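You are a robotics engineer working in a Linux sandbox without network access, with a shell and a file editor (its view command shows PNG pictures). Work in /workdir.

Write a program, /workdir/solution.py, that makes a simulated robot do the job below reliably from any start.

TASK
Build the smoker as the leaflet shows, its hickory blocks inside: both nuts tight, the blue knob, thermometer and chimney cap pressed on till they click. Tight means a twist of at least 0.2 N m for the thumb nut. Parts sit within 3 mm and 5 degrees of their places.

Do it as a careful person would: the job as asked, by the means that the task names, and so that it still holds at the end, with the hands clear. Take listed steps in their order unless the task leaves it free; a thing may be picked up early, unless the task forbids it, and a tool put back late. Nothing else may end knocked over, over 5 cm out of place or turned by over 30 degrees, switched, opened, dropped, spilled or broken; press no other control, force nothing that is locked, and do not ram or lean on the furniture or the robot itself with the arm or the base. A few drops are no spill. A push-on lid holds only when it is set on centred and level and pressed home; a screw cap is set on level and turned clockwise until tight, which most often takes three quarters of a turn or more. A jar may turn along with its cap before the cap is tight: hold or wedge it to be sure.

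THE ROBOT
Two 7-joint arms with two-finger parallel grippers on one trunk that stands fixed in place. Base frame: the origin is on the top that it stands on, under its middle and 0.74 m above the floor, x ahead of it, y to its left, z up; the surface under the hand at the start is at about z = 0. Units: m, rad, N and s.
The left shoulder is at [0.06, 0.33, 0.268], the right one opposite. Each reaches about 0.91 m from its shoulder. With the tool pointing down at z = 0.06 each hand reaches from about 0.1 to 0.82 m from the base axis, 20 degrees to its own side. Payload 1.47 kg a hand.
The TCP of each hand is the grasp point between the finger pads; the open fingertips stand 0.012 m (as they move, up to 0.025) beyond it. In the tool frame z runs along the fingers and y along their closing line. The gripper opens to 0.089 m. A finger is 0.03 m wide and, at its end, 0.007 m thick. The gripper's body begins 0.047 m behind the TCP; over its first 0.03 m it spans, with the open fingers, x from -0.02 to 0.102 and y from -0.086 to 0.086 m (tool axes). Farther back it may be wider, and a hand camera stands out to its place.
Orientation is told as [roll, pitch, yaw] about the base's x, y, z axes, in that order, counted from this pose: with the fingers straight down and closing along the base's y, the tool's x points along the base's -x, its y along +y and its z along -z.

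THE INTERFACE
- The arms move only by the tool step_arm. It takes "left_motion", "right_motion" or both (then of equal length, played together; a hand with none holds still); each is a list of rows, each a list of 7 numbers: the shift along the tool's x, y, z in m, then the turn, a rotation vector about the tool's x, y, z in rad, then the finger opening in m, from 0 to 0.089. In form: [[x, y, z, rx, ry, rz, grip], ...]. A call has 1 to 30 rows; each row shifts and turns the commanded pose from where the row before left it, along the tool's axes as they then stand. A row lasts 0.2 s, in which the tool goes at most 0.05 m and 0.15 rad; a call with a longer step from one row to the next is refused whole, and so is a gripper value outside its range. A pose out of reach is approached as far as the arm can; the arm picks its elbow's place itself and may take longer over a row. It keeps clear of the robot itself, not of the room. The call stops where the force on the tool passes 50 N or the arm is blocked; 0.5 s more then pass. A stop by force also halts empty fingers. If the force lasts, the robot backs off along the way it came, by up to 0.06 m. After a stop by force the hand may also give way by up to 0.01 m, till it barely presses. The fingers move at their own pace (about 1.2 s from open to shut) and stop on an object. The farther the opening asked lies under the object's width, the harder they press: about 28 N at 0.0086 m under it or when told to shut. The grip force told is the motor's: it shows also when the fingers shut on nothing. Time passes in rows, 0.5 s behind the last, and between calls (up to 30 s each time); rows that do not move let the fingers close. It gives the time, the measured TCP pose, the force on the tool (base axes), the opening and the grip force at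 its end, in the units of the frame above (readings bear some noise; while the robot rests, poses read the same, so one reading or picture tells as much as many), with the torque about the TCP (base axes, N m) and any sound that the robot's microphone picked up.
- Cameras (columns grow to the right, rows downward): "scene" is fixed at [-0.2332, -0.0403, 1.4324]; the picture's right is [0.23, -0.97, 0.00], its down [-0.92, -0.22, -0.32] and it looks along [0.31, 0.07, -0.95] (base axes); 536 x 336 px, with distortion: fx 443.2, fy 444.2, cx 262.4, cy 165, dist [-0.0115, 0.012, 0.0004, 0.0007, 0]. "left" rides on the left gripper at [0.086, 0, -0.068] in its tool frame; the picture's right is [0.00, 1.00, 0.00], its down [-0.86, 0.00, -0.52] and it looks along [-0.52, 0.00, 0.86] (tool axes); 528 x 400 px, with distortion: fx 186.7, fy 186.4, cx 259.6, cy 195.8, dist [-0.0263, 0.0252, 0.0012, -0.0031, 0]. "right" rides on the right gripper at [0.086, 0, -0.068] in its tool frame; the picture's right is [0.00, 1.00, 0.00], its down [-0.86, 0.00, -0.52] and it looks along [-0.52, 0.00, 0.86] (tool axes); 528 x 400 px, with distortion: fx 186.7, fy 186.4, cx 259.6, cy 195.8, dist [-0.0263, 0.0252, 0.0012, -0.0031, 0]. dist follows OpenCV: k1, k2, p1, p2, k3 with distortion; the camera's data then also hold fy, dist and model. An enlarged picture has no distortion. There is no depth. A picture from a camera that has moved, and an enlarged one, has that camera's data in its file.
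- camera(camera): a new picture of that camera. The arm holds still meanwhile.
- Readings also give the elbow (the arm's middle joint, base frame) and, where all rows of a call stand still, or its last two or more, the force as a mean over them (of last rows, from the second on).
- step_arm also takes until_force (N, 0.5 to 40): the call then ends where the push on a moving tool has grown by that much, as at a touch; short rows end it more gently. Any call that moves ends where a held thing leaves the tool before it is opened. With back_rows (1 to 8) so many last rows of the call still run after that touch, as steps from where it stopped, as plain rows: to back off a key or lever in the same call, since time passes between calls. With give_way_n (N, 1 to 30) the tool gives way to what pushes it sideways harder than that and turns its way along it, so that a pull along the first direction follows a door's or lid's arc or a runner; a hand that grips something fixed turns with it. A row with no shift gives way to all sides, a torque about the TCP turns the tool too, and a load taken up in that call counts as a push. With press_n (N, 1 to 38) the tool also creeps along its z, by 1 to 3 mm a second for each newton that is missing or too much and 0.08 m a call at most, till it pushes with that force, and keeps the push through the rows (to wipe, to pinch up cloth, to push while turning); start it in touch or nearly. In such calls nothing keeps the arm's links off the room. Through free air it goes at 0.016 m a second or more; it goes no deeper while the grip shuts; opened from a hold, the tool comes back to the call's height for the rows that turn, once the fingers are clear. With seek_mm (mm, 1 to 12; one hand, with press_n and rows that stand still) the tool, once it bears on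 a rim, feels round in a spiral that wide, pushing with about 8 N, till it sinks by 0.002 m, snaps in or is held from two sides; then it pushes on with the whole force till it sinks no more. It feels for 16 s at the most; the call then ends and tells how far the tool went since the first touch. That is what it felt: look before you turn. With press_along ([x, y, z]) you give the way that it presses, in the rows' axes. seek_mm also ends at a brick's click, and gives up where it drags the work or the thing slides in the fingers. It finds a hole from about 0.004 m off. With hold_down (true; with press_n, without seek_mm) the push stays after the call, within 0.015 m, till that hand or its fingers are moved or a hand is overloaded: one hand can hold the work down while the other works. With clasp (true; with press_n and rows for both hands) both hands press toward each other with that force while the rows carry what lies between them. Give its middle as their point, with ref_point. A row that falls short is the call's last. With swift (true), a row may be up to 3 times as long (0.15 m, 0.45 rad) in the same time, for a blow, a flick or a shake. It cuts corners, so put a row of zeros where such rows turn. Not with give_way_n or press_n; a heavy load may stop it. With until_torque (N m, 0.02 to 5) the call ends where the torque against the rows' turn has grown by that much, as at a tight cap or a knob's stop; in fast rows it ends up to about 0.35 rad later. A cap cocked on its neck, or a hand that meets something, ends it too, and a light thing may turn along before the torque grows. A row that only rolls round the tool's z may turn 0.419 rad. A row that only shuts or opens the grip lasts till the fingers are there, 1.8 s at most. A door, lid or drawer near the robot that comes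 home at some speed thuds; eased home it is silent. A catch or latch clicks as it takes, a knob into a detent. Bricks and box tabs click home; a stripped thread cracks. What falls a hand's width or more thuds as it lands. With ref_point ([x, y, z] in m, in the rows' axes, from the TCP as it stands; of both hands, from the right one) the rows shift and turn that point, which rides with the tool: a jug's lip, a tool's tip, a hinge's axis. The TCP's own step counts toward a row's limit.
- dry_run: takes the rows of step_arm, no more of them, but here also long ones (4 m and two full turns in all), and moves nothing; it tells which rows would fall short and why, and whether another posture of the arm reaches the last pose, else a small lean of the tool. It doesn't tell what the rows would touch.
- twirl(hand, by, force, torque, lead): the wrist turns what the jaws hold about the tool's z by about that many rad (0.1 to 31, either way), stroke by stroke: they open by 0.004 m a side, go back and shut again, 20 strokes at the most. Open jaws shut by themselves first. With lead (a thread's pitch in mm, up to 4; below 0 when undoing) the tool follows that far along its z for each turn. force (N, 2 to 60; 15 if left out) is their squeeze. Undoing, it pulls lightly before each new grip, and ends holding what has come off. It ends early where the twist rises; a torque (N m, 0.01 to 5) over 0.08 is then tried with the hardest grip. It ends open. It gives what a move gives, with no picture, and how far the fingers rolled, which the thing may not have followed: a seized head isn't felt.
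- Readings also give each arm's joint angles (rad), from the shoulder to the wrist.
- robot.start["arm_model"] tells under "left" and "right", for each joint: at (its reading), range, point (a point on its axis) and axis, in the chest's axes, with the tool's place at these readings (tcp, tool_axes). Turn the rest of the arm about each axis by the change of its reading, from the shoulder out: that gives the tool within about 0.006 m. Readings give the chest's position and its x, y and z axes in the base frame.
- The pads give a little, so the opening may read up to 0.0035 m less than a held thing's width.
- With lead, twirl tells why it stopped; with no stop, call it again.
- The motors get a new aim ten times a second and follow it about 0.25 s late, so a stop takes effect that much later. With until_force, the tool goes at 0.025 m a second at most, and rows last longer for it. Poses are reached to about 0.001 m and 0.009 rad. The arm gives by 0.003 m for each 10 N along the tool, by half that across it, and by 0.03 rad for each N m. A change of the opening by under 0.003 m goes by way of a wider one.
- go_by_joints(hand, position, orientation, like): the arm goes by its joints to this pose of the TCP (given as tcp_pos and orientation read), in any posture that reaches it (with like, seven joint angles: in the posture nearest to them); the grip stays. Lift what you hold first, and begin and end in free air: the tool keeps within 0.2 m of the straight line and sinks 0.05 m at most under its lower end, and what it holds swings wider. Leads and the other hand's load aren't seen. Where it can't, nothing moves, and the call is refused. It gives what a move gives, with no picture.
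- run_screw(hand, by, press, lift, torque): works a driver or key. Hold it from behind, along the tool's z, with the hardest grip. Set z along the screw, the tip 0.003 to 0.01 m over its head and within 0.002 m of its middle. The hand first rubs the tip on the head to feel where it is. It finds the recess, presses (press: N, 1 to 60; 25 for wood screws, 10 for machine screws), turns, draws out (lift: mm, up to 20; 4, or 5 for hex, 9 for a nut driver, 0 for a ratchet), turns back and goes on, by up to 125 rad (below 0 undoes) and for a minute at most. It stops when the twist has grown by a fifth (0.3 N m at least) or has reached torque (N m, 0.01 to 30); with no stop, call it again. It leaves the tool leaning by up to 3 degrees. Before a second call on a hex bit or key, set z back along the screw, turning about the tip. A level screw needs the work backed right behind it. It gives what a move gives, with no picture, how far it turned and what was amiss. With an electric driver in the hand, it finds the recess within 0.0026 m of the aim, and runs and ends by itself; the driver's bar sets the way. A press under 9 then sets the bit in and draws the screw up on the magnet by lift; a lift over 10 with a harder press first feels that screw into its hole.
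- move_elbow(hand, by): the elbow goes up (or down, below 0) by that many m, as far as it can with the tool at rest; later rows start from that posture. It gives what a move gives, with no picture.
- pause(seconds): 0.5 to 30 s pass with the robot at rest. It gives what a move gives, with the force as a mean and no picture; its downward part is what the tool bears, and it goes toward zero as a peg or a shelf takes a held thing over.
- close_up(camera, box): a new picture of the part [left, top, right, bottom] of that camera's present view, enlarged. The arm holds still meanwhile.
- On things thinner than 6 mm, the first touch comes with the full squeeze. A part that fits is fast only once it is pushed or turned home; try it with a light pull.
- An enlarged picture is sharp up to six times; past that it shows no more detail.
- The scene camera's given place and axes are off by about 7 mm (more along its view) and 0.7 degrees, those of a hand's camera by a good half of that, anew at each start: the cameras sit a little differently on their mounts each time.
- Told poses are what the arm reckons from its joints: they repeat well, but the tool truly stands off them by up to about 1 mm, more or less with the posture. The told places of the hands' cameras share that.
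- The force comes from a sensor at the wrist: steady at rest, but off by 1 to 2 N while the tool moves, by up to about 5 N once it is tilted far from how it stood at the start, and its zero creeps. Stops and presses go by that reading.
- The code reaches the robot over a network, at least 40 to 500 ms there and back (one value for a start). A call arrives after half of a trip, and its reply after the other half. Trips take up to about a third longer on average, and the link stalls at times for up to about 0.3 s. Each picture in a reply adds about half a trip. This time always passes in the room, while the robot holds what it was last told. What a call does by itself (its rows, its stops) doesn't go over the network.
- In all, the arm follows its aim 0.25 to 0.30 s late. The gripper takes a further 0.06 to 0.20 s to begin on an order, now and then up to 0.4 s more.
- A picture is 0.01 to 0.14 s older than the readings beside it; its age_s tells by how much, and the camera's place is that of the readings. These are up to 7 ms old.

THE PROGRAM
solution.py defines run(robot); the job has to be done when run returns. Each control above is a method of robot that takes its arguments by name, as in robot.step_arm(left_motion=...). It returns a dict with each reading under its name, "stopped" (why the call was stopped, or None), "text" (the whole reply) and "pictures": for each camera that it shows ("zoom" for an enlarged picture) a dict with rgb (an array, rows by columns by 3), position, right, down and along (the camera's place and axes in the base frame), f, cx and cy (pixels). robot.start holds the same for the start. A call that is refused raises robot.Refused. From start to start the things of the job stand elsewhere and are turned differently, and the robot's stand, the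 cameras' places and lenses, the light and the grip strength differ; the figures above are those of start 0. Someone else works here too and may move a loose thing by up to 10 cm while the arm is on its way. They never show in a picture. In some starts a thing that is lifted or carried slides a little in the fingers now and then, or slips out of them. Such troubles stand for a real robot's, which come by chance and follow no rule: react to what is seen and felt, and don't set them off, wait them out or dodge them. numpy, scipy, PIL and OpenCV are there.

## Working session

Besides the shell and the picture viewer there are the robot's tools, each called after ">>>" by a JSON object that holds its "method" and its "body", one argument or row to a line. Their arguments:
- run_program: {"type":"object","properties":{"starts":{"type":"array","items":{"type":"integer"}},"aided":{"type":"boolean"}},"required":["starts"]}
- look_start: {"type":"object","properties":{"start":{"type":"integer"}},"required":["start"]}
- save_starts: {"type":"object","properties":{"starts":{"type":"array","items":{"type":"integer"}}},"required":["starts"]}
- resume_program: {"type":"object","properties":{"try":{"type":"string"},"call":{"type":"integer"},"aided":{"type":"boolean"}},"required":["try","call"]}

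Start 0 reads:
time_s: 0.0
left_tcp_pos: [0.454, 0.4291, 0.3331]
left_orientation: [0.002, -0.001, 0.0]
left_contact_force: [0.0, 0.0, 0.0]
left_wrist_torque: [0.0, 0.0, 0.0]
left_grip_width: 0.0888
left_grip_force: 0.0
left_joint angles: [-0.445, -0.251, 0.173, 1.998, 0.042, 1.389, 2.857]
left_elbow: [0.043, 0.3121, 0.5651]
right_tcp_pos: [0.3883, 0.0525, 0.3263]
right_orientation: [0.0, 0.0, 0.0]
right_contact_force: [0.0, 0.0, 0.0]
right_wrist_torque: [0.0, 0.0, 0.0]
right_grip_width: 0.0888
right_grip_force: 0.1
right_joint angles: [0.787, 0.086, 0.08, 1.658, -0.007, 1.398, -2.274]
right_elbow: [0.112, -0.2721, 0.555]
chest position: [-0.0001, -0.0002, 0.268]
chest axes: [[1.0, 0.0, 0.0], [0.0, 1.0, 0.0], [0.0, 0.0, 1.0]]
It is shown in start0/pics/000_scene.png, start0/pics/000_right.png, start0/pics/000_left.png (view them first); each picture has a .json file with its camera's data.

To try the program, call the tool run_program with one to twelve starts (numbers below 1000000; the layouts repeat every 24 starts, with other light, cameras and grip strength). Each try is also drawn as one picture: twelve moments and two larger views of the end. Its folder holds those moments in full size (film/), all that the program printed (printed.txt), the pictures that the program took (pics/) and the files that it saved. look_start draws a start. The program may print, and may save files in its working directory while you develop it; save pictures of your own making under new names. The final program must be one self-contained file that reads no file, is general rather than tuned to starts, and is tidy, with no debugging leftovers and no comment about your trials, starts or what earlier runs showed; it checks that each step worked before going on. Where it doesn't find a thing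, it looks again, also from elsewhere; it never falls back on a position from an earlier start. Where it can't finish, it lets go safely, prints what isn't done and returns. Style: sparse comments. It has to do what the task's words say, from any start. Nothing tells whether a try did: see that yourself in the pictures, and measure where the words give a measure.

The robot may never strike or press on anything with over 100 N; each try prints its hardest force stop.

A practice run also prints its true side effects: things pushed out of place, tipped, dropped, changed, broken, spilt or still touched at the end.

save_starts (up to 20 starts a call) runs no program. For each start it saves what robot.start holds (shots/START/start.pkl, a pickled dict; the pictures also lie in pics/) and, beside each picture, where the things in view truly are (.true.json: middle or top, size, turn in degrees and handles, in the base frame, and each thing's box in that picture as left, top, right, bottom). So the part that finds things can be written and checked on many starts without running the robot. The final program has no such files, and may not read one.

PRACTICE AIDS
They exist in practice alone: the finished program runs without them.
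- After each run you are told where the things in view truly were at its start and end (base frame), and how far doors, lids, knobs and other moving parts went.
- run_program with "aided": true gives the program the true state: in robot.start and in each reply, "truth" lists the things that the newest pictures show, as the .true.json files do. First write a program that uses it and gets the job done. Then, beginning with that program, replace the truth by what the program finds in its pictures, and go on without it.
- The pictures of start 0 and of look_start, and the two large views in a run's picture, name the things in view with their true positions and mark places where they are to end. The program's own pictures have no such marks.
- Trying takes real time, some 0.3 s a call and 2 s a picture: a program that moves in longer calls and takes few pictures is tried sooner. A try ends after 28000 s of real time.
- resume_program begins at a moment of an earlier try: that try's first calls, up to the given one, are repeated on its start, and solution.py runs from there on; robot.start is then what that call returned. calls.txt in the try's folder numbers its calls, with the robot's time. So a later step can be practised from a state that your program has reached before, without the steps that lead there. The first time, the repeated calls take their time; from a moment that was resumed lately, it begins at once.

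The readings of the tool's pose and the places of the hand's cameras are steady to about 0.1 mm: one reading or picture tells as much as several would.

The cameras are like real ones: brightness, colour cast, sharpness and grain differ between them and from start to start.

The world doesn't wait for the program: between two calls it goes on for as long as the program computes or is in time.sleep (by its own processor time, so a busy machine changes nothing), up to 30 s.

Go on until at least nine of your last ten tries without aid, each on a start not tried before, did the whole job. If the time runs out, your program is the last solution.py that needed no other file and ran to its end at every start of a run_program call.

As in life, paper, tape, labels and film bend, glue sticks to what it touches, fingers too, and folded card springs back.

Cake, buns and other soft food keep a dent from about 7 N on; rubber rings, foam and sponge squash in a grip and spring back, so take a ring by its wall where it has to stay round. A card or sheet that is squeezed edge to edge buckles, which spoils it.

```bash
cd /workdir && ls -laR . | head -50 && cat start0/pics/*.json; nproc; free -g; python3 -c "import cv2, numpy, scipy; print(cv2.__version__, numpy.__version__, scipy.__version__)"
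```

```text
.:
total 16
drwxr-xr-x  4 agent agent 4096 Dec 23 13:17 .
drwxr-xr-x 22 root  root  4096 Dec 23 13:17 ..
drwxr-xr-x  2 agent agent 4096 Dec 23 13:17 pics
drwxr-xr-x  3 agent agent 4096 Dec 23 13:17 start0

./pics:
total 8
drwxr-xr-x 2 agent agent 4096 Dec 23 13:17 .
drwxr-xr-x 4 agent agent 4096 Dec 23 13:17 ..

./start0:
total 12
drwxr-xr-x 3 agent agent 4096 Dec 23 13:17 .
drwxr-xr-x 4 agent agent 4096 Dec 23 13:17 ..
drwxr-xr-x 2 agent agent 4096 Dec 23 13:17 pics

./start0/pics:
total 972
drwxr-xr-x 2 agent agent   4096 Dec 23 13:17 .
drwxr-xr-x 3 agent agent   4096 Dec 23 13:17 ..
-rw-r--r-- 1 agent agent    273 Jan  1  1970 000_left.json
-rw-r--r-- 1 agent agent 294595 Jan  1  1970 000_left.png
-rw-r--r-- 1 agent agent    276 Jan  1  1970 000_right.json
-rw-r--r-- 1 agent agent 346850 Jan  1  1970 000_right.png
-rw-r--r-- 1 agent agent    276 Jan  1  1970 000_scene.json
-rw-r--r-- 1 agent agent 328507 Jan  1  1970 000_scene.png
{"position": [0.3673, 0.4283, 0.4002], "right": [-0.001, 1.0, 0.0013], "down": [0.8552, 0.0002, 0.5183], "along": [0.5183, 0.0016, -0.8552], "f": 186.7, "cx": 259.6, "cy": 195.8, "fy": 186.4, "dist": [-0.0263, 0.0252, 0.0012, -0.0031, 0], "model": "radial", "age_s": 0.032}{"position": [0.3014, 0.0518, 0.3946], "right": [-0.0005, 1.0, -0.0004], "down": [0.8559, 0.0006, 0.5171], "along": [0.5171, -0.0001, -0.8559], "f": 186.7, "cx": 259.6, "cy": 195.8, "fy": 186.4, "dist": [-0.0263, 0.0252, 0.0012, -0.0031, 0], "model": "radial", "age_s": 0.025}{"position": [-0.2332, -0.0403, 1.4324], "right": [0.2316, -0.9728, 0.0], "down": [-0.9213, -0.2193, -0.3211], "along": [0.3124, 0.0744, -0.947], "f": 443.2, "cx": 262.4, "cy": 165.0, "fy": 444.2, "dist": [-0.0115, 0.012, 0.0004, 0.0007, 0], "model": "radial", "age_s": 0.041}2
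               total        used        free      shared  buff/cache   available
Mem:               3           0           3           0           0           3
Swap:              0           0           0
4.12.0 2.3.5 1.16.1
```

View /workdir/start0/pics/000_scene.png

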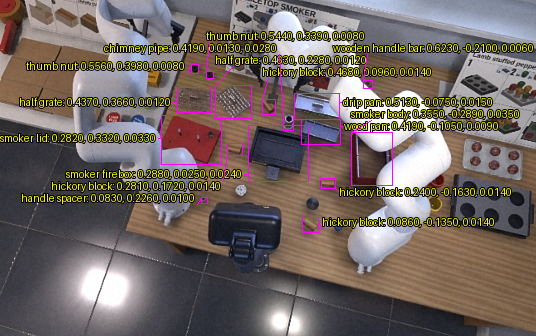

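View /workdir/start0/pics/000_right.png

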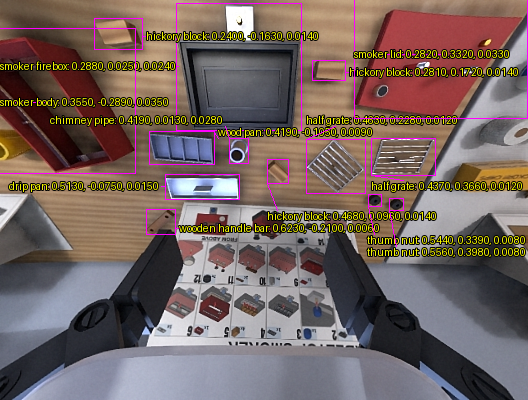

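View /workdir/start0/pics/000_left.png

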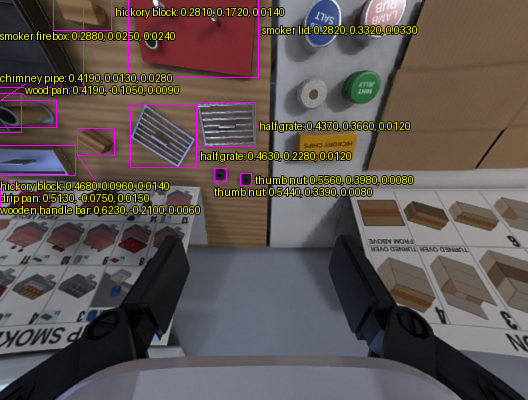

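>>> {"method": "save_starts", "body": {
  "starts": [0,1,2,3,4,5,6,7,8,9,10,11,12,13,14,15,16,17,18,19]
}}

```text
shots/0: start.pkl, pics/000_scene.true.json, pics/000_right.true.json, pics/000_left.true.json
shots/1: start.pkl, pics/000_scene.true.json, pics/000_right.true.json, pics/000_left.true.json
shots/2: start.pkl, pics/000_scene.true.json, pics/000_right.true.json, pics/000_left.true.json
shots/3: start.pkl, pics/000_scene.true.json, pics/000_right.true.json, pics/000_left.true.json
shots/4: start.pkl, pics/000_scene.true.json, pics/000_right.true.json, pics/000_left.true.json
shots/5: start.pkl, pics/000_scene.true.json, pics/000_right.true.json, pics/000_left.true.json
shots/6: start.pkl, pics/000_scene.true.json, pics/000_right.true.json, pics/000_left.true.json
shots/7: start.pkl, pics/000_scene.true.json, pics/000_right.true.json, pics/000_left.true.json
shots/8: start.pkl, pics/000_scene.true.json, pics/000_right.true.json, pics/000_left.true.json
shots/9: start.pkl, pics/000_scene.true.json, pics/000_right.true.json, pics/000_left.true.json
shots/10: start.pkl, pics/000_scene.true.json, pics/000_right.true.json, pics/000_left.true.json
shots/11: start.pkl, pics/000_scene.true.json, pics/000_right.true.json, pics/000_left.true.json
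shots/12: start.pkl, pics/000_scene.true.json, pics/000_right.true.json, pics/000_left.true.json
shots/13: start.pkl, pics/000_scene.true.json, pics/000_right.true.json, pics/000_left.true.json
shots/14: start.pkl, pics/000_scene.true.json, pics/000_right.true.json, pics/000_left.true.json
shots/15: start.pkl, pics/000_scene.true.json, pics/000_right.true.json, pics/000_left.true.json
shots/16: start.pkl, pics/000_scene.true.json, pics/000_right.true.json, pics/000_left.true.json
shots/17: start.pkl, pics/000_scene.true.json, pics/000_right.true.json, pics/000_left.true.json
shots/18: start.pkl, pics/000_scene.true.json, pics/000_right.true.json, pics/000_left.true.json
shots/19: start.pkl, pics/000_scene.true.json, pics/000_right.true.json, pics/000_left.true.json
```

>>> {"method": "save_starts", "body": {
  "starts": [20,21,22,23]
}}

```text
shots/20: start.pkl, pics/000_scene.true.json, pics/000_right.true.json, pics/000_left.true.json
shots/21: start.pkl, pics/000_scene.true.json, pics/000_right.true.json, pics/000_left.true.json
shots/22: start.pkl, pics/000_scene.true.json, pics/000_right.true.json, pics/000_left.true.json
shots/23: start.pkl, pics/000_scene.true.json, pics/000_right.true.json, pics/000_left.true.json
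```

>>> {"method": "look_start", "body": {
  "start": 0
}}

```text
time_s: 0.0
left_tcp_pos: [0.454, 0.4291, 0.3331]
left_orientation: [0.002, -0.001, 0.0]
left_contact_force: [0.0, 0.0, 0.0]
left_wrist_torque: [0.0, 0.0, 0.0]
left_grip_width: 0.0888
left_grip_force: 0.0
left_joint angles: [-0.445, -0.251, 0.173, 1.998, 0.042, 1.389, 2.857]
left_elbow: [0.043, 0.3121, 0.5651]
right_tcp_pos: [0.3883, 0.0525, 0.3263]
right_orientation: [0.0, 0.0, 0.0]
right_contact_force: [0.0, 0.0, 0.0]
right_wrist_torque: [0.0, 0.0, 0.0]
right_grip_width: 0.0888
right_grip_force: 0.1
right_joint angles: [0.787, 0.086, 0.08, 1.658, -0.007, 1.398, -2.274]
right_elbow: [0.112, -0.2721, 0.555]
chest position: [-0.0001, -0.0002, 0.268]
chest axes: [[1.0, 0.0, 0.0], [0.0, 1.0, 0.0], [0.0, 0.0, 1.0]]
pictures: runs/003_start0/pics/000_scene.png, runs/003_start0/pics/000_right.png, runs/003_start0/pics/000_left.png
```

```bash
cd /workdir && cat shots/0/pics/000_scene.true.json; echo; cat shots/0/pics/000_right.true.json; echo; python3 -c "
import pickle
d=pickle.load(open('shots/0/start.pkl','rb'))
for k,v in d.items():
    if k!='pictures': print(k, v)
for k,v in d['pictures'].items():
    print(k, {a:(b if a!='rgb' else b.shape) for a,b in v.items()})
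"; pip list 2>/dev/null
```

```text
{"time_s": 0.0, "things": [{"name": "smoker firebox", "centre": [0.288, 0.025, 0.024], "size": [0.18, 0.168, 0.047], "yaw": -90.0, "tilt": 0, "foot_top_z": [0.0, 0.047], "box": [248, 125, 308, 181]}, {"name": "wood pan", "centre": [0.419, -0.105, 0.009], "size": [0.124, 0.054, 0.018], "yaw": -94.0, "tilt": 0, "foot_top_z": [0.0, 0.018], "box": [301, 119, 340, 144]}, {"name": "hickory block", "centre": [0.281, 0.172, 0.014], "size": [0.024, 0.044, 0.028], "yaw": 176.0, "tilt": 0, "foot_top_z": [0.0, 0.028], "box": [227, 143, 242, 155]}, {"name": "hickory block", "centre": [0.24, -0.163, 0.014], "size": [0.024, 0.044, 0.028], "yaw": -173.0, "tilt": 0, "foot_top_z": [0.0, 0.028], "box": [321, 178, 335, 188]}, {"name": "hickory block", "centre": [0.086, -0.135, 0.014], "size": [0.024, 0.044, 0.028], "yaw": 155.0, "tilt": 0, "foot_top_z": [0.0, 0.028], "box": [302, 217, 318, 232]}, {"name": "hickory block", "centre": [0.468, 0.096, 0.014], "size": [0.024, 0.044, 0.028], "yaw": -44.0, "tilt": 0, "foot_top_z": [0.0, 0.028], "box": [262, 99, 275, 114]}, {"name": "smoker body", "centre": [0.355, -0.289, 0.035], "size": [0.172, 0.117, 0.07], "yaw": 12.0, "tilt": 0, "foot_top_z": [0.0, 0.07], "box": [351, 132, 392, 185]}, {"name": "drip pan", "centre": [0.513, -0.075, 0.015], "size": [0.162, 0.056, 0.029], "yaw": -90.0, "tilt": 0, "foot_top_z": [0.0, 0.029], "box": [294, 93, 339, 119]}, {"name": "half grate", "centre": [0.437, 0.366, 0.012], "size": [0.08, 0.108, 0.024], "yaw": -178.0, "tilt": 0, "foot_top_z": [0.0, 0.024], "box": [177, 87, 211, 112]}, {"name": "half grate", "centre": [0.463, 0.228, 0.012], "size": [0.08, 0.108, 0.024], "yaw": -38.0, "tilt": 0, "foot_top_z": [0.0, 0.024], "box": [215, 85, 251, 118]}, {"name": "smoker lid", "centre":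 [0.282, 0.332, 0.033], "size": [0.18, 0.125, 0.065], "yaw": -97.0, "tilt": 0, "foot_top_z": [0.0, 0.065], "box": [161, 115, 221, 164]}, {"name": "handle spacer", "centre": [0.083, 0.226, 0.01], "size": [0.018, 0.018, 0.02], "yaw": 60.0, "tilt": 0, "foot_top_z": [0.0, 0.02], "box": [201, 197, 207, 203]}, {"name": "wooden handle bar", "centre": [0.623, -0.21, 0.006], "size": [0.096, 0.022, 0.012], "yaw": 131.0, "tilt": 0, "foot_top_z": [0.0, 0.012], "box": [363, 80, 372, 88]}, {"name": "chimney pipe", "centre": [0.419, 0.013, 0.028], "size": [0.036, 0.036, 0.055], "yaw": -25.0, "tilt": 0, "foot_top_z": [0.0, 0.055], "box": [283, 115, 293, 130]}, {"name": "thumb nut", "centre": [0.544, 0.339, 0.008], "size": [0.027, 0.027, 0.015], "yaw": -179.0, "tilt": 0, "foot_top_z": [0.0, 0.015], "box": [206, 71, 213, 78]}, {"name": "thumb nut", "centre": [0.556, 0.398, 0.008], "size": [0.027, 0.027, 0.015], "yaw": -68.0, "tilt": 0, "foot_top_z": [0.0, 0.015], "box": [191, 64, 198, 73]}]}
{"time_s": 0.0, "things": [{"name": "smoker firebox", "centre": [0.288, 0.025, 0.024], "size": [0.18, 0.168, 0.047], "yaw": -90.0, "tilt": 0, "foot_top_z": [0.0, 0.047], "box": [176, 3, 301, 130]}, {"name": "wood pan", "centre": [0.419, -0.105, 0.009], "size": [0.124, 0.054, 0.018], "yaw": -94.0, "tilt": 0, "foot_top_z": [0.0, 0.018], "box": [149, 131, 214, 164]}, {"name": "hickory block", "centre": [0.281, 0.172, 0.014], "size": [0.024, 0.044, 0.028], "yaw": 176.0, "tilt": 0, "foot_top_z": [0.0, 0.028], "box": [312, 60, 345, 80]}, {"name": "hickory block", "centre": [0.24, -0.163, 0.014], "size": [0.024, 0.044, 0.028], "yaw": -173.0, "tilt": 0, "foot_top_z": [0.0, 0.028], "box": [94, 18, 142, 49]}, {"name": "hickory block", "centre": [0.086, -0.135, 0.014], "size": [0.024, 0.044, 0.028], "yaw": 155.0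, "tilt": 0, "foot_top_z": [0.0, 0.028]}, {"name": "hickory block", "centre": [0.468, 0.096, 0.014], "size": [0.024, 0.044, 0.028], "yaw": -44.0, "tilt": 0, "foot_top_z": [0.0, 0.028], "box": [267, 159, 288, 183]}, {"name": "smoker body", "centre": [0.355, -0.289, 0.035], "size": [0.172, 0.117, 0.07], "yaw": 12.0, "tilt": 0, "foot_top_z": [0.0, 0.07], "box": [-45, 28, 135, 173]}, {"name": "drip pan", "centre": [0.513, -0.075, 0.015], "size": [0.162, 0.056, 0.029], "yaw": -90.0, "tilt": 0, "foot_top_z": [0.0, 0.029], "box": [165, 174, 239, 199]}, {"name": "half grate", "centre": [0.437, 0.366, 0.012], "size": [0.08, 0.108, 0.024], "yaw": -178.0, "tilt": 0, "foot_top_z": [0.0, 0.024], "box": [371, 138, 435, 175]}, {"name": "half grate", "centre": [0.463, 0.228, 0.012], "size": [0.08, 0.108, 0.024], "yaw": -38.0, "tilt": 0, "foot_top_z": [0.0, 0.024], "box": [306, 139, 365, 193]}, {"name": "smoker lid", "centre": [0.282, 0.332, 0.033], "size": [0.18, 0.125, 0.065], "yaw": -97.0, "tilt": 0, "foot_top_z": [0.0, 0.065], "box": [354, -7, 527, 118]}, {"name": "handle spacer", "centre": [0.083, 0.226, 0.01], "size": [0.018, 0.018, 0.02], "yaw": 60.0, "tilt": 0, "foot_top_z": [0.0, 0.02]}, {"name": "wooden handle bar", "centre": [0.623, -0.21, 0.006], "size": [0.096, 0.022, 0.012], "yaw": 131.0, "tilt": 0, "foot_top_z": [0.0, 0.012], "box": [146, 209, 175, 234]}, {"name": "chimney pipe", "centre": [0.419, 0.013, 0.028], "size": [0.036, 0.036, 0.055], "yaw": -25.0, "tilt": 0, "foot_top_z": [0.0, 0.055], "box": [229, 138, 248, 163]}, {"name": "thumb nut", "centre": [0.544, 0.339, 0.008], "size": [0.027, 0.027, 0.015], "yaw": -179.0, "tilt": 0, "foot_top_z": [0.0, 0.015], "box": [368, 194, 381, 206]}, {"name": "thumb nut", "centre": [0.556, 0.398, 0.008], "size": [0.027, 0.027, 0.015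], "yaw": -68.0, "tilt": 0, "foot_top_z": [0.0, 0.015], "box": [389, 198, 403, 210]}]}
stopped None
text time_s: 0.0
left_tcp_pos: [0.454, 0.4291, 0.3331]
left_orientation: [0.002, -0.001, 0.0]
left_contact_force: [0.0, 0.0, 0.0]
left_wrist_torque: [0.0, 0.0, 0.0]
left_grip_width: 0.0888
left_grip_force: 0.0
left_joint angles: [-0.445, -0.251, 0.173, 1.998, 0.042, 1.389, 2.857]
left_elbow: [0.043, 0.3121, 0.5651]
right_tcp_pos: [0.3883, 0.0525, 0.3263]
right_orientation: [0.0, 0.0, 0.0]
right_contact_force: [0.0, 0.0, 0.0]
right_wrist_torque: [0.0, 0.0, 0.0]
right_grip_width: 0.0888
right_grip_force: 0.1
right_joint angles: [0.787, 0.086, 0.08, 1.658, -0.007, 1.398, -2.274]
right_elbow: [0.112, -0.2721, 0.555]
chest position: [-0.0001, -0.0002, 0.268]
chest axes: [[1.0, 0.0, 0.0], [0.0, 1.0, 0.0], [0.0, 0.0, 1.0]]
time_s 0.0
left_tcp_pos [0.454, 0.4291, 0.3331]
left_orientation [0.002, -0.001, 0.0]
left_contact_force [0.0, 0.0, 0.0]
left_wrist_torque [0.0, 0.0, 0.0]
left_grip_width 0.0888
left_grip_force 0.0
left_joint angles [-0.445, -0.251, 0.173, 1.998, 0.042, 1.389, 2.857]
left_elbow [0.043, 0.3121, 0.5651]
right_tcp_pos [0.3883, 0.0525, 0.3263]
right_orientation [0.0, 0.0, 0.0]
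right_contact_force [0.0, 0.0, 0.0]
right_wrist_torque [0.0, 0.0, 0.0]
right_grip_width 0.0888
right_grip_force 0.1
right_joint angles [0.787, 0.086, 0.08, 1.658, -0.007, 1.398, -2.274]
right_elbow [0.112, -0.2721, 0.555]
chest position [-0.0001, -0.0002, 0.268]
chest axes [[1.0, 0.0, 0.0], [0.0, 1.0, 0.0], [0.0, 0.0, 1.0]]
arm_model {'left': {'at': [-0.44471, -0.2515, 0.17279, 1.9984, 0.04241, 1.38981, 2.8571], 'range': [[-3.05433, 3.05433], [-2.02458, 2.05949], [-3.05433, 3.05433], [-0.05236, 3.15905], [-3.05433, 3.05433], [-1.65806, 3.10669], [-3.05433, 3.05433]], 'point': [[0.06, 0.33, 0.0], [0.06, 0.33, 0.0], [-0.0058, 0.2986, 0.2838], [0.0433, 0.312, 0.2967], [0.3809, 0.4074, 0.3118], [0.3809, 0.4074, 0.3118], [0.4539, 0.4289, 0.2149]], 'axis': [[0.0, 0.0, -1.0], [-0.4301, 0.9028, 0.0], [0.2247, 0.1071, -0.9685], [-0.2735, 0.9609, 0.0428], [-0.9442, -0.2767, 0.1785], [-0.281, 0.9597, 0.001], [-0.0013, -0.0014, 1.0]], 'slides': [False, False, False, False, False, False, False], 'tcp': [0.4541, 0.4292, 0.0651], 'tool_axes': [[-1.0, -0.0004, -0.0013], [-0.0004, 1.0, 0.0014], [0.0013, 0.0014, -1.0]]}, 'right': {'at': [0.78627, 0.08604, 0.07941, 1.65736, -0.00716, 1.39871, -2.27469], 'range': [[-3.05433, 3.05433], [-2.02458, 2.05949], [-3.05433, 3.05433], [-0.05236, 3.15905], [-3.05433, 3.05433], [-1.65806, 3.10669], [-3.05433, 3.05433]], 'point': [[0.06, -0.33, 0.0], [0.06, -0.33, 0.0], [0.0778, -0.3122, 0.292], [0.1117, -0.2723, 0.2875], [0.3391, -0.0054, 0.3051], [0.3391, -0.0054, 0.3051], [0.3883, 0.0525, 0.2081]], 'axis': [[0.0, 0.0, 1.0], [-0.7078, 0.7064, 0.0], [0.0607, 0.0608, 0.9963], [-0.7614, 0.6483, 0.0068], [0.6378, 0.7509, -0.1715], [-0.7622, 0.6473, -0.0002], [0.0, -0.0003, -1.0]], 'slides': [False, False, False, False, False, False, False], 'tcp': [0.3883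, 0.0525, 0.0583], 'tool_axes': [[-1.0, 0.0003, 0.0], [0.0003, 1.0, -0.0003], [0.0, -0.0003, -1.0]]}}
scene {'position': array([-0.2332, -0.0403,  1.4324]), 'right': array([ 0.2316, -0.9728,  0.    ]), 'down': array([-0.9213, -0.2193, -0.3211]), 'along': array([ 0.3124,  0.0744, -0.947 ]), 'f': 443.2, 'cx': 262.4, 'cy': 165.0, 'fy': 444.2, 'dist': array([-0.0115,  0.012 ,  0.0004,  0.0007,  0.    ]), 'model': 'radial', 'age_s': 0.041, 'rgb': (336, 536, 3)}
right {'position': array([0.3014, 0.0518, 0.3946]), 'right': array([-5.e-04,  1.e+00, -4.e-04]), 'down': array([8.559e-01, 6.000e-04, 5.171e-01]), 'along': array([ 5.171e-01, -1.000e-04, -8.559e-01]), 'f': 186.7, 'cx': 259.6, 'cy': 195.8, 'fy': 186.4, 'dist': array([-0.0263,  0.0252,  0.0012, -0.0031,  0.    ]), 'model': 'radial', 'age_s': 0.025, 'rgb': (400, 528, 3)}
left {'position': array([0.3673, 0.4283, 0.4002]), 'right': array([-0.001 ,  1.    ,  0.0013]), 'down': array([8.552e-01, 2.000e-04, 5.183e-01]), 'along': array([ 0.5183,  0.0016, -0.8552]), 'f': 186.7, 'cx': 259.6, 'cy': 195.8, 'fy': 186.4, 'dist': array([-0.0263,  0.0252,  0.0012, -0.0031,  0.    ]), 'model': 'radial', 'age_s': 0.032, 'rgb': (400, 528, 3)}
```

```bash
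cd /workdir && python3 -c "
from PIL import Image
for g in range(4):
    W=Image.new('RGB',(536*3*1,336*2*1))
    for i in range(6):
        im=Image.open(f'shots/{g*6+i}/pics/000_scene.png')
        W.paste(im,((i%3)*536,(i//3)*336))
    W.save(f'pics/sc{g}.png')
Image.open('shots/0/pics/000_scene.png').resize((1608,1008),Image.BICUBIC).save('pics/s0.png')
"
```

```text
(no output)
```

View /workdir/pics/s0.png

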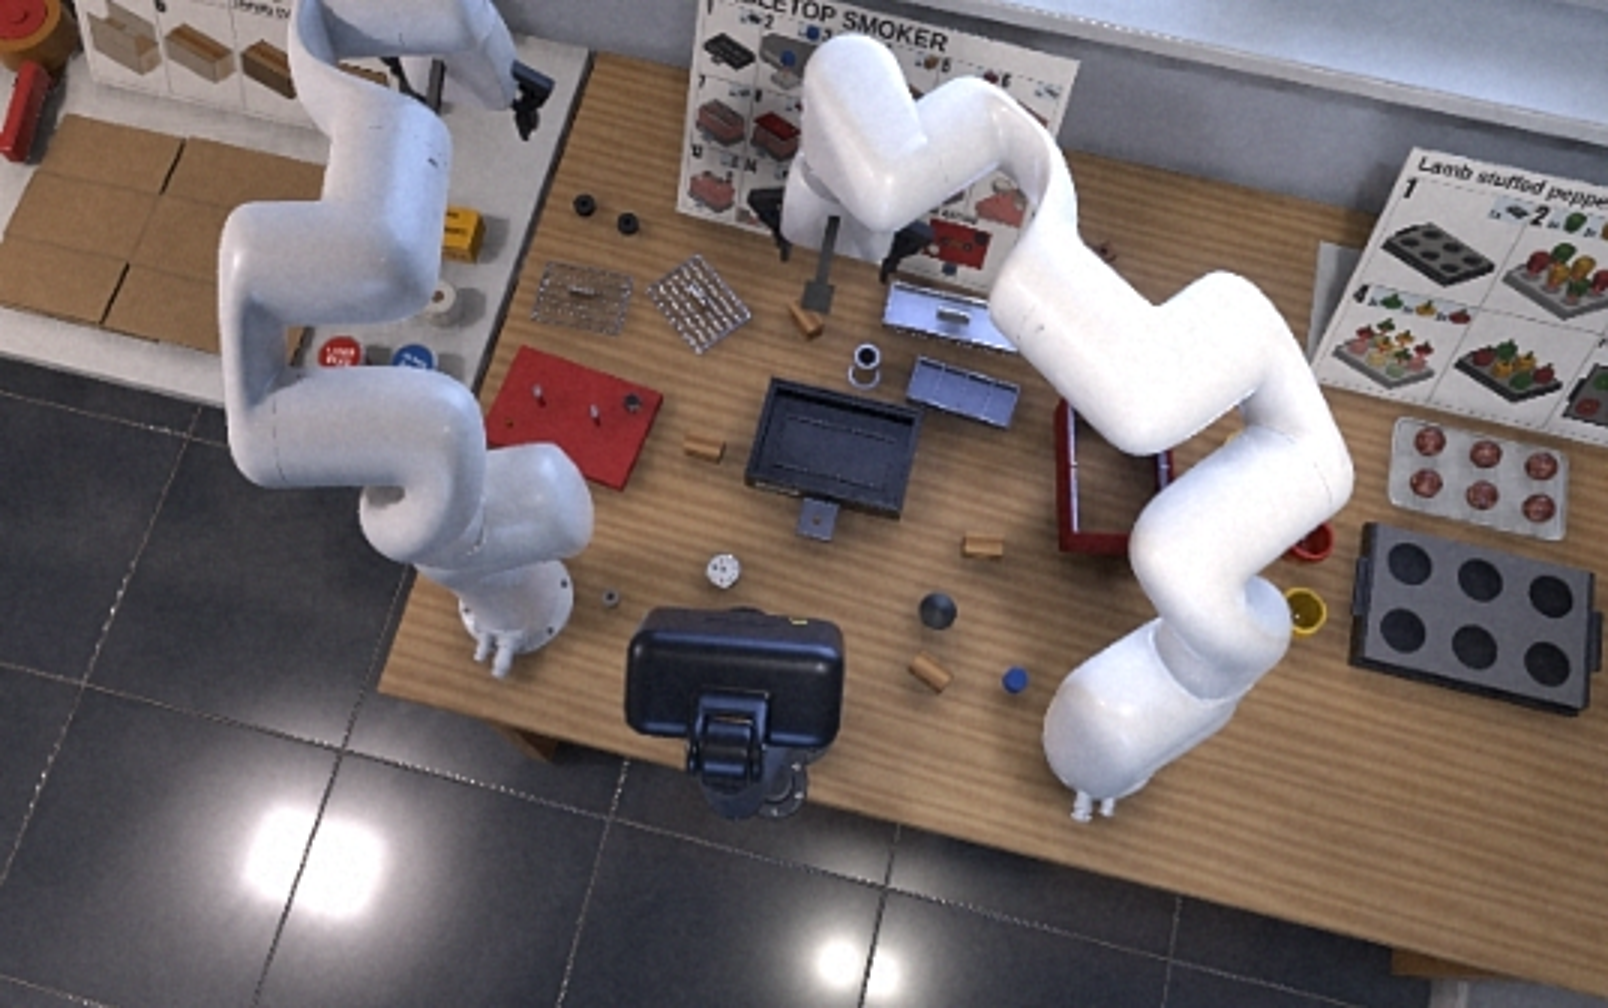

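View /workdir/pics/sc0.png

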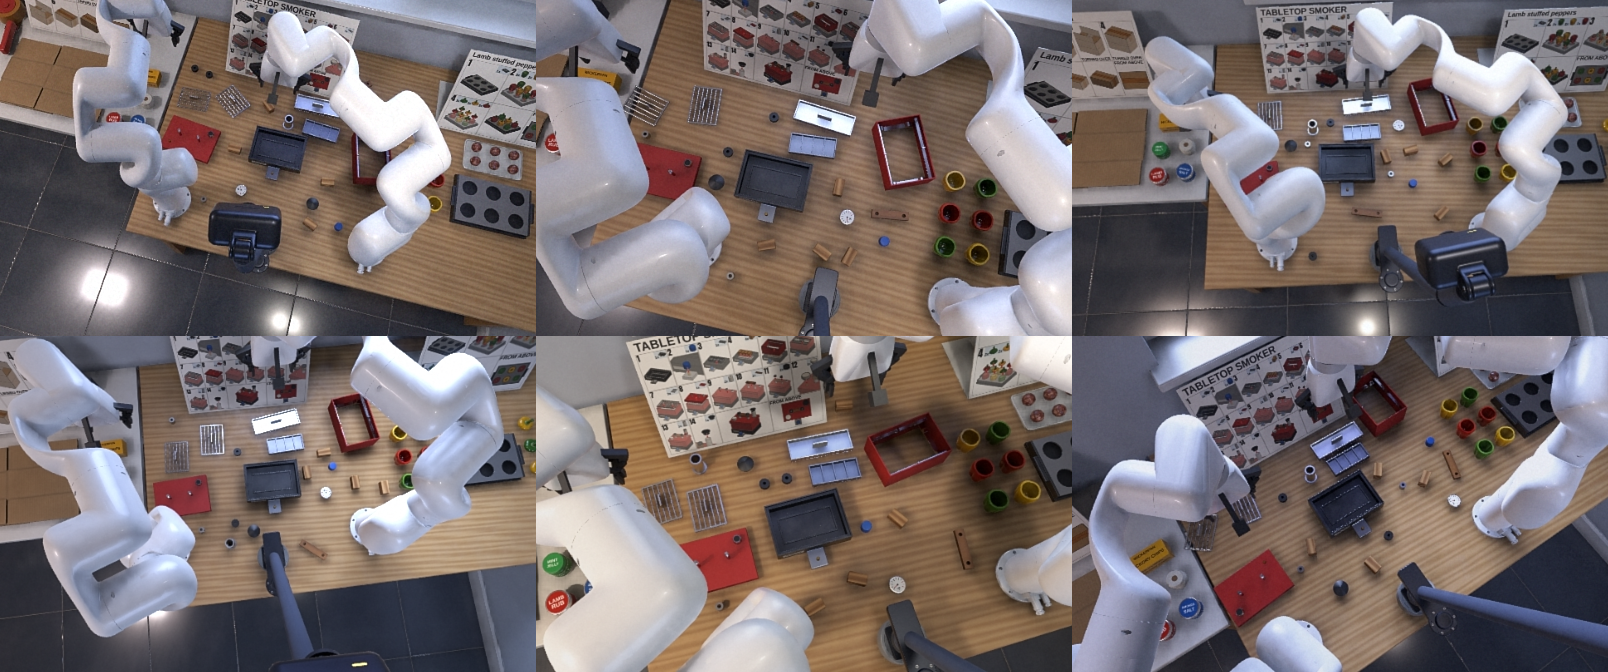

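View /workdir/pics/sc1.png

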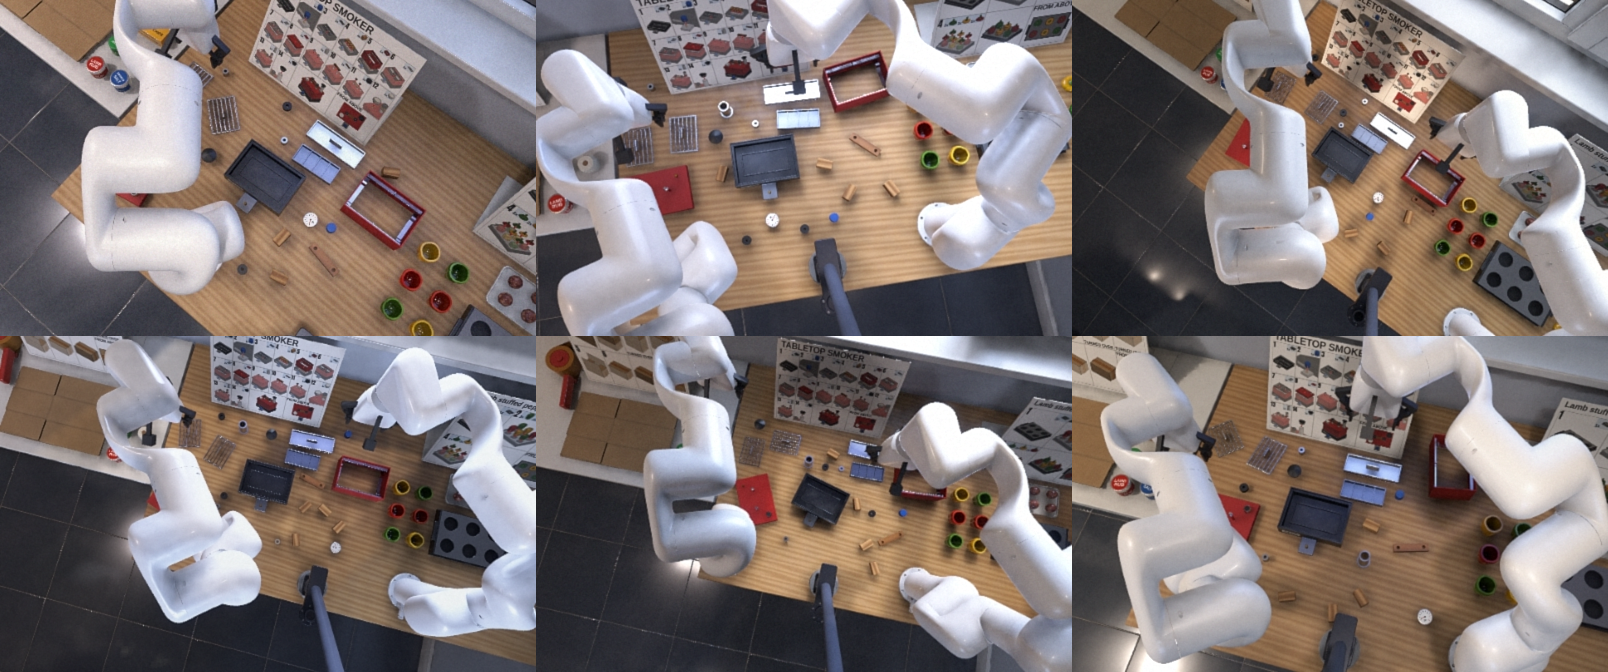

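```bash
cd /workdir && cat > lst.py <<'E'
import json,pickle,collections
import numpy as np
allp=collections.defaultdict(list)
for s in range(24):
    th={}
    for c in ['scene','left','right']:
        for t in json.load(open(f'shots/{s}/pics/000_{c}.true.json'))['things']:
            th[(t['name'],tuple(t['centre']))]=t
    d=pickle.load(open(f'shots/{s}/start.pkl','rb'))
    print(s,len(th),d['left_tcp_pos'],d['right_tcp_pos'],d['pictures']['scene']['position'],d['chest position'], [ (t['centre'],t['yaw']) for t in th.values() if 'firebox' in t['name']])
    for t in th.values(): allp[t['name']].append(t)
for n,l in allp.items():
    c=np.array([t['centre'] for t in l])
    print(n,len(l),c.min(0),c.max(0),set(tuple(t['size']) for t in l),set(t['tilt'] for t in l), set(k for t in l for k in t))
    print('   ',[int(t['yaw']) for t in l][:30])
E
python3 lst.py
```

```text
0 16 [0.454, 0.4291, 0.3331] [0.3883, 0.0525, 0.3263] [-0.2332 -0.0403  1.4324] [-0.0001, -0.0002, 0.268] [([0.288, 0.025, 0.024], -90.0)]
1 16 [0.371, 0.5228, 0.3374] [0.4626, 0.0103, 0.3336] [0.0678 0.0712 1.113 ] [-0.0001, -0.0, 0.2679] [([0.238, 0.175, 0.024], -90.0)]
2 16 [0.3803, 0.5161, 0.2888] [0.4597, 0.0537, 0.2613] [-0.1937  0.1709  1.3957] [-0.0002, -0.0001, 0.268] [([0.276, 0.104, 0.024], -91.0)]
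3 16 [0.3758, 0.3809, 0.3199] [0.4609, -0.0424, 0.3537] [-0.0075  0.0488  1.1143] [0.0001, 0.0001, 0.2681] [([0.226, -0.027, 0.024], -91.0)]
4 16 [0.4003, 0.5001, 0.3172] [0.463, 0.0003, 0.3362] [0.0121 0.242  1.039 ] [-0.0, -0.0, 0.2679] [([0.288, 0.125, 0.024], -90.0)]
5 16 [0.3652, 0.2846, 0.3133] [0.4623, -0.0243, 0.3088] [0.0112 0.2402 1.0501] [-0.0002, -0.0, 0.2682] [([0.296, 0.018, 0.024], -90.0)]
6 16 [0.3773, 0.5411, 0.3584] [0.5499, -0.3304, 0.1791] [0.0578 0.1237 1.1795] [0.0001, 0.0001, 0.2679] [([0.294, 0.317, 0.024], -88.0)]
7 16 [0.384, 0.3699, 0.2958] [0.4624, 0.018, 0.3133] [0.0932 0.0582 1.1243] [-0.0001, -0.0, 0.2681] [([0.288, 0.125, 0.024], -90.0)]
8 16 [0.3671, 0.521, 0.3593] [0.4552, 0.0846, 0.2896] [0.1393 0.236  1.0716] [-0.0, 0.0001, 0.2682] [([0.288, 0.325, 0.024], -90.0)]
9 16 [0.3695, 0.5237, 0.329] [0.4911, 0.0094, 0.3118] [0.1184 0.1956 1.109 ] [0.0001, 0.0001, 0.268] [([0.292, 0.241, 0.024], -90.0)]
10 16 [0.5029, 0.4173, 0.3075] [0.3814, -0.089, 0.3196] [0.1094 0.1175 1.0952] [0.0, -0.0, 0.268] [([0.272, 0.074, 0.024], -105.0)]
11 16 [0.3155, 0.4378, 0.2845] [0.4604, 0.0425, 0.3443] [-0.0729  0.0026  1.1312] [-0.0, 0.0, 0.268] [([0.299, 0.146, 0.024], -91.0)]
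12 16 [0.3942, 0.3938, 0.3248] [0.4627, 0.0022, 0.2851] [-0.0753  0.0272  1.0326] [0.0001, 0.0001, 0.268] [([0.299, 0.04, 0.024], -89.0)]
13 16 [0.396, 0.4461, 0.2804] [0.4623, 0.0261, 0.3311] [-0.2059 -0.0097  1.5027] [0.0001, -0.0, 0.2681] [([0.27, 0.028, 0.024], -93.0)]
14 16 [0.3872, 0.5108, 0.3384] [0.3909, -0.0284, 0.3197] [-0.0708  0.2442  1.148 ] [0.0, 0.0, 0.268] [([0.288, 0.025, 0.024], -90.0)]
15 16 [0.391, 0.2473, 0.3467] [0.3845, -0.0754, 0.3358] [0.0899 0.0358 1.1935] [-0.0, -0.0, 0.2681] [([0.298, -0.069, 0.024], -89.0)]
16 16 [0.369, 0.2798, 0.3143] [0.3898, -0.0367, 0.3346] [-0.0724  0.0956  1.0636] [0.0, -0.0001, 0.2682] [([0.295, 0.023, 0.024], -94.0)]
17 16 [0.3746, 0.2718, 0.3029] [0.5448, -0.0463, 0.2606] [-0.0062  0.1687  1.0873] [-0.0002, -0.0, 0.2681] [([0.218, -0.021, 0.024], -87.0)]
18 16 [0.3784, 0.5176, 0.3181] [0.3903, 0.0311, 0.3282] [ 0.0576 -0.08    0.8729] [-0.0001, -0.0001, 0.268] [([0.288, 0.425, 0.024], -90.0)]
19 16 [0.3742, 0.3875, 0.3036] [0.4626, 0.0283, 0.2666] [-0.147  -0.0142  1.1329] [-0.0001, 0.0001, 0.2681] [([0.299, 0.033, 0.024], -89.0)]
20 16 [0.3409, 0.313, 0.3499] [0.4625, 0.0158, 0.3412] [0.0042 0.2022 1.157 ] [0.0001, 0.0, 0.2678] [([0.247, -0.012, 0.024], -97.0)]
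21 16 [0.3418, 0.5056, 0.3593] [0.3855, 0.0689, 0.3563] [0.0775 0.165  1.0816] [0.0001, -0.0001, 0.2681] [([0.294, 0.34, 0.024], -92.0)]
22 16 [0.35, 0.3035, 0.3395] [0.5224, -0.0151, 0.2551] [0.0708 0.1768 1.131 ] [0.0001, -0.0, 0.2679] [([0.286, 0.017, 0.024], -93.0)]
23 16 [0.4181, 0.4812, 0.2636] [0.4565, 0.0769, 0.2724] [0.0482 0.059  1.099 ] [0.0001, -0.0001, 0.2681] [([0.238, 0.175, 0.024], -90.0)]
smoker firebox 24 [ 0.218 -0.069  0.024] [0.299 0.425 0.024] {(0.18, 0.168, 0.047)} {0} {'foot_top_z', 'centre', 'box', 'size', 'yaw', 'name', 'tilt'}
    [-90, -90, -91, -91, -90, -90, -88, -90, -90, -90, -105, -91, -89, -93, -90, -89, -94, -87, -90, -89, -97, -92, -93, -90]
wood pan 24 [ 0.376 -0.125  0.009] [0.44  0.31  0.009] {(0.124, 0.054, 0.018)} {0} {'foot_top_z', 'centre', 'box', 'size', 'yaw', 'name', 'tilt'}
    [-94, -85, -88, -87, -95, -90, -87, -96, 90, -90, -89, -90, -88, -104, -94, -90, -90, -90, -76, 92, -93, -89, -92, -92]
hickory block 94 [ 0.066 -0.403  0.014] [0.602 0.353 0.014] {(0.024, 0.044, 0.028)} {0} {'foot_top_z', 'centre', 'box', 'size', 'yaw', 'name', 'tilt'}
    [176, -173, 155, -44, 71, -24, -90, -158, -140, -145, -169, -77, 0, 89, -89, 88, -60, 13, -11, 151, 33, -129, 68, -79, -98, 28, 11, 117, 158, 50]
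smoker body 24 [ 0.316 -0.338  0.035] [0.583 0.12  0.035] {(0.172, 0.117, 0.07)} {0} {'foot_top_z', 'centre', 'box', 'size', 'yaw', 'name', 'tilt'}
    [12, -157, -169, -172, -82, 3, -91, 99, -92, -91, -86, -171, -88, -2, 7, 12, -91, 153, -94, 147, 174, -86, -78, 104]
drip pan 24 [ 0.452 -0.13   0.015] [0.525 0.325 0.015] {(0.162, 0.056, 0.029)} {0} {'foot_top_z', 'centre', 'box', 'size', 'yaw', 'name', 'tilt'}
    [-90, -95, -85, -81, -93, -90, -90, -92, -91, -89, -92, -90, -91, -93, -82, -90, -93, -90, -90, -89, -90, -90, -90, -87]
half grate 48 [0.255 0.16  0.012] [0.518 0.767 0.012] {(0.08, 0.108, 0.024)} {0} {'foot_top_z', 'centre', 'box', 'size', 'yaw', 'name', 'tilt'}
    [-178, -38, 166, -84, -95, 93, -93, -93, -86, -89, 53, 84, -92, 138, -89, -93, -82, -92, -77, -106, -90, 178, 129, -103, -161, 9, 40, -175, 45, -101]
smoker lid 24 [0.056 0.188 0.033] [0.282 0.674 0.033] {(0.18, 0.125, 0.065)} {0} {'foot_top_z', 'centre', 'box', 'size', 'yaw', 'name', 'tilt'}
    [-97, -90, -83, -87, -90, 95, -170, 93, 7, 161, -156, -91, -89, 4, -86, 3, -89, -87, -91, -98, -90, 163, -90, 13]
handle spacer 41 [ 0.004 -0.164  0.01 ] [0.585 0.605 0.01 ] {(0.018, 0.018, 0.02)} {0} {'foot_top_z', 'centre', 'box', 'size', 'yaw', 'name', 'tilt'}
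    [60, -38, -62, -87, 145, -21, -101, 43, -99, 98, -134, 82, -89, 156, -120, 143, 26, 139, 120, -18, 58, -45, -176, 9, 167, -107, 108, 179, -138, 15]
wooden handle bar 24 [ 0.008 -0.337  0.006] [0.623 0.099 0.006] {(0.096, 0.022, 0.012)} {0} {'foot_top_z', 'centre', 'box', 'size', 'yaw', 'name', 'tilt'}
    [131, -82, 81, 51, -7, -17, -103, 48, -91, -104, -55, -75, 2, 157, -28, 3, -66, 173, 146, 9, -68, -125, 22, 155]
chimney pipe 20 [ 0.059 -0.01   0.028] [0.531 0.6   0.028] {(0.036, 0.036, 0.055)} {0} {'foot_top_z', 'centre', 'box', 'size', 'yaw', 'name', 'tilt'}
    [-25, -33, 41, 21, 105, -86, 143, 41, -30, 152, 114, -18, 4, 101, 12, 84, -122, 103, 41, -48]
thumb nut 34 [ 0.092 -0.129  0.008] [0.565 0.626 0.008] {(0.027, 0.027, 0.015)} {0} {'foot_top_z', 'centre', 'box', 'size', 'yaw', 'name', 'tilt'}
    [-179, -68, 2, 55, 121, -52, 149, 141, 20, 142, 144, -68, -110, -93, 49, 84, -71, -144, 119, -169, 113, -109, 22, -56, -100, -158, -134, 173, 27, -173]
chimney cap 3 [0.272 0.068 0.015] [0.456 0.478 0.015] {(0.042, 0.042, 0.03)} {0} {'foot_top_z', 'centre', 'box', 'size', 'yaw', 'name', 'tilt'}
    [177, -118, 18]
```

```bash
cd /workdir && cat > solution.py <<'E'
import numpy as np, pickle, time, os
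from PIL import Image
from scipy.spatial.transform import Rotation as Rot
R0=np.diag([-1.,1,-1])
def run(robot):
    print(os.getcwd(), [a for a in dir(robot) if not a.startswith('__')])
    s=robot.start
    def go(hand,p,R,g=0.089):
        nonlocal s
        p0=np.array(s[hand+'_tcp_pos']); Ra=Rot.from_euler('xyz',s[hand+'_orientation']).as_matrix()@R0
        rv=Rot.from_matrix(Ra.T@R).as_rotvec()
        n=int(max(np.linalg.norm(p-p0)/0.04,np.linalg.norm(rv)/0.14))+1
        rows=[];Rc=Ra
        for i in range(n):
            rows.append([*(Rc.T@(p-p0)/n),*(rv/n),g]); Rc=Rc@Rot.from_rotvec(rv/n).as_matrix()
        t=time.time()
        s=robot.step_arm(**{hand+'_motion':[[float(x) for x in r] for r in rows]})
        print(time.time()-t,s['text'],list(s.keys()),list(s['pictures'].keys()))
    go('right',np.array([0.45,0.1,0.28]),Rot.from_euler('xyz',[0,-0.35,0]).as_matrix()@R0)
    t=time.time()
    r=robot.camera(camera='right'); print(time.time()-t,r['text'],list(r.keys()))
    Image.fromarray(r['pictures']['right']['rgb']).save('a.png')
    t=time.time()
    r=robot.close_up(camera='right',box=[130,50,400,300]); print(time.time()-t,r['text'],{k:(v if k!='rgb' else v.shape) for k,v in r['pictures']['zoom'].items()})
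E
```

```text
(no output)
```

>>> {"method": "run_program", "body": {
  "starts": [0],
  "aided": true
}}

```text
start 0: the program ran to its end; ended at 3 s after 3 calls; force stops 0; side effects: none; picture: runs/004_start0/film.png
truly, at the start (base frame, m): smoker firebox middle [0.288, 0.025, 0.024], turned -90.0 degrees; wood pan middle [0.419, -0.105, 0.009], turned -94.0 degrees; hickory block middle [0.281, 0.172, 0.014], turned 176.0 degrees; hickory block middle [0.24, -0.163, 0.014], turned -173.0 degrees; hickory block middle [0.086, -0.135, 0.014], turned 155.0 degrees; hickory block middle [0.468, 0.096, 0.014], turned -44.0 degrees; smoker body middle [0.355, -0.289, 0.035], turned 12.0 degrees; drip pan middle [0.513, -0.075, 0.015], turned -90.0 degrees; half grate middle [0.437, 0.366, 0.012], turned -178.0 degrees; half grate middle [0.463, 0.228, 0.012], turned -38.0 degrees; smoker lid middle [0.282, 0.332, 0.033], turned -97.0 degrees; handle spacer middle [0.083, 0.226, 0.01], turned 60.0 degrees; wooden handle bar middle [0.623, -0.21, 0.006], turned 131.0 degrees; chimney pipe middle [0.419, 0.013, 0.028], turned -25.0 degrees; thumb nut middle [0.544, 0.339, 0.008], turned -179.0 degrees; thumb nut middle [0.556, 0.398, 0.008], turned -68.0 degrees
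truly, at the end (base frame, m): smoker firebox middle [0.288, 0.025, 0.024], turned -90.0 degrees; wood pan middle [0.419, -0.105, 0.009], turned -94.0 degrees; hickory block middle [0.281, 0.172, 0.014], turned 176.0 degrees; hickory block middle [0.24, -0.163, 0.014], turned -173.0 degrees; hickory block middle [0.086, -0.135, 0.014], turned 155.0 degrees; hickory block middle [0.468, 0.096, 0.014], turned -44.0 degrees; smoker body middle [0.355, -0.289, 0.035], turned 12.0 degrees; drip pan middle [0.513, -0.075, 0.015], turned -90.0 degrees; half grate middle [0.437, 0.366, 0.012], turned -178.0 degrees; half grate middle [0.463, 0.228, 0.012], turned -38.0 degrees; smoker lid middle [0.282, 0.332, 0.033], turned -97.0 degrees; handle spacer middle [0.083, 0.226, 0.01], turned 60.0 degrees; wooden handle bar middle [0.623, -0.21, 0.006], turned 131.0 degrees; chimney pipe middle [0.419, 0.013, 0.028], turned -25.0 degrees; thumb nut middle [0.544, 0.339, 0.008], turned -179.0 degrees; thumb nut middle [0.556, 0.398, 0.008], turned -68.0 degrees
/workdir/runs/004_start0 ['Refused', '_answer', '_n', 'start']
1.2399978637695312 time_s: 2.1
left_tcp_pos: [0.454, 0.429, 0.3331]
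left_orientation: [0.002, -0.001, 0.0]
left_contact_force: [0.1, -0.2, -0.1]
left_wrist_torque: [0.03, 0.01, 0.0]
left_grip_width: 0.0888
left_grip_force: 0.1
left_joint angles: [-0.445, -0.251, 0.173, 1.998, 0.042, 1.389, 2.857]
left_elbow: [0.043, 0.3121, 0.5651]
right_tcp_pos: [0.4507, 0.0995, 0.2803]
right_orientation: [-0.004, -0.351, 0.005]
right_contact_force: [-0.2, 0.2, 1.0]
right_wrist_torque: [-0.03, 0.02, -0.01]
right_grip_width: 0.0888
right_grip_force: 0.0
right_joint angles: [0.846, 0.185, 0.089, 1.742, -0.349, 1.03, -2.061]
right_elbow: [0.126, -0.2479, 0.546]
right joints allow a turn about the tool's z of: [5.236, -1.047]
chest position: [-0.0001, -0.0002, 0.268]
chest axes: [[1.0, 0.0, 0.0], [0.0, 1.0, 0.0], [0.0, 0.0, 1.0]] ['stopped', 'text', 'time_s', 'left_tcp_pos', 'left_orientation', 'left_contact_force', 'left_wrist_torque', 'left_grip_width', 'left_grip_force', 'left_joint angles', 'left_elbow', 'right_tcp_pos', 'right_orientation', 'right_contact_force', 'right_wrist_torque', 'right_grip_width', 'right_grip_force', 'right_joint angles', 'right_elbow', "right joints allow a turn about the tool's z of", 'chest position', 'chest axes', 'truth', 'pictures'] []
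1.0935778617858887 taken ['stopped', 'text', 'taken', 'truth', 'pictures']
1.0669569969177246 1.58 times; it has an f, cx and cy of its own {'position': array([0.3456, 0.0985, 0.3147]), 'right': array([-0.0055,  1.    , -0.0032]), 'down': array([0.6256, 0.0059, 0.7801]), 'along': array([ 0.7801,  0.0023, -0.6256]), 'f': 295.4, 'cx': 253.8, 'cy': 233.2, 'age_s': 0.035, 'rgb': (399, 528, 3)}
```

```bash
cd /workdir && ls -R runs/004_start0; cat runs/004_start0/calls.txt; python3 -c "
from PIL import Image
Image.open('runs/004_start0/a.png').resize((1056,800),Image.BICUBIC).save('pics/t.png')"
```

```text
runs/004_start0:
a.png
calls.txt
film
film.png
pics
printed.txt
solution.py

runs/004_start0/film:
00_0s.png
01_0s.png
02_0s.png
03_0s.png
04_0s.png
05_0s.png
06_3s.png
07_3s.png
08_3s.png
09_3s.png
10_3s.png
11_3s.png

runs/004_start0/pics:
000_left.json
000_left.png
000_right.json
000_right.png
000_scene.json
000_scene.png
002_right.json
002_right.png
003_zoom.json
003_zoom.png
1 2.1 s step_arm
2 2.4 s camera
3 2.9 s close_up
```

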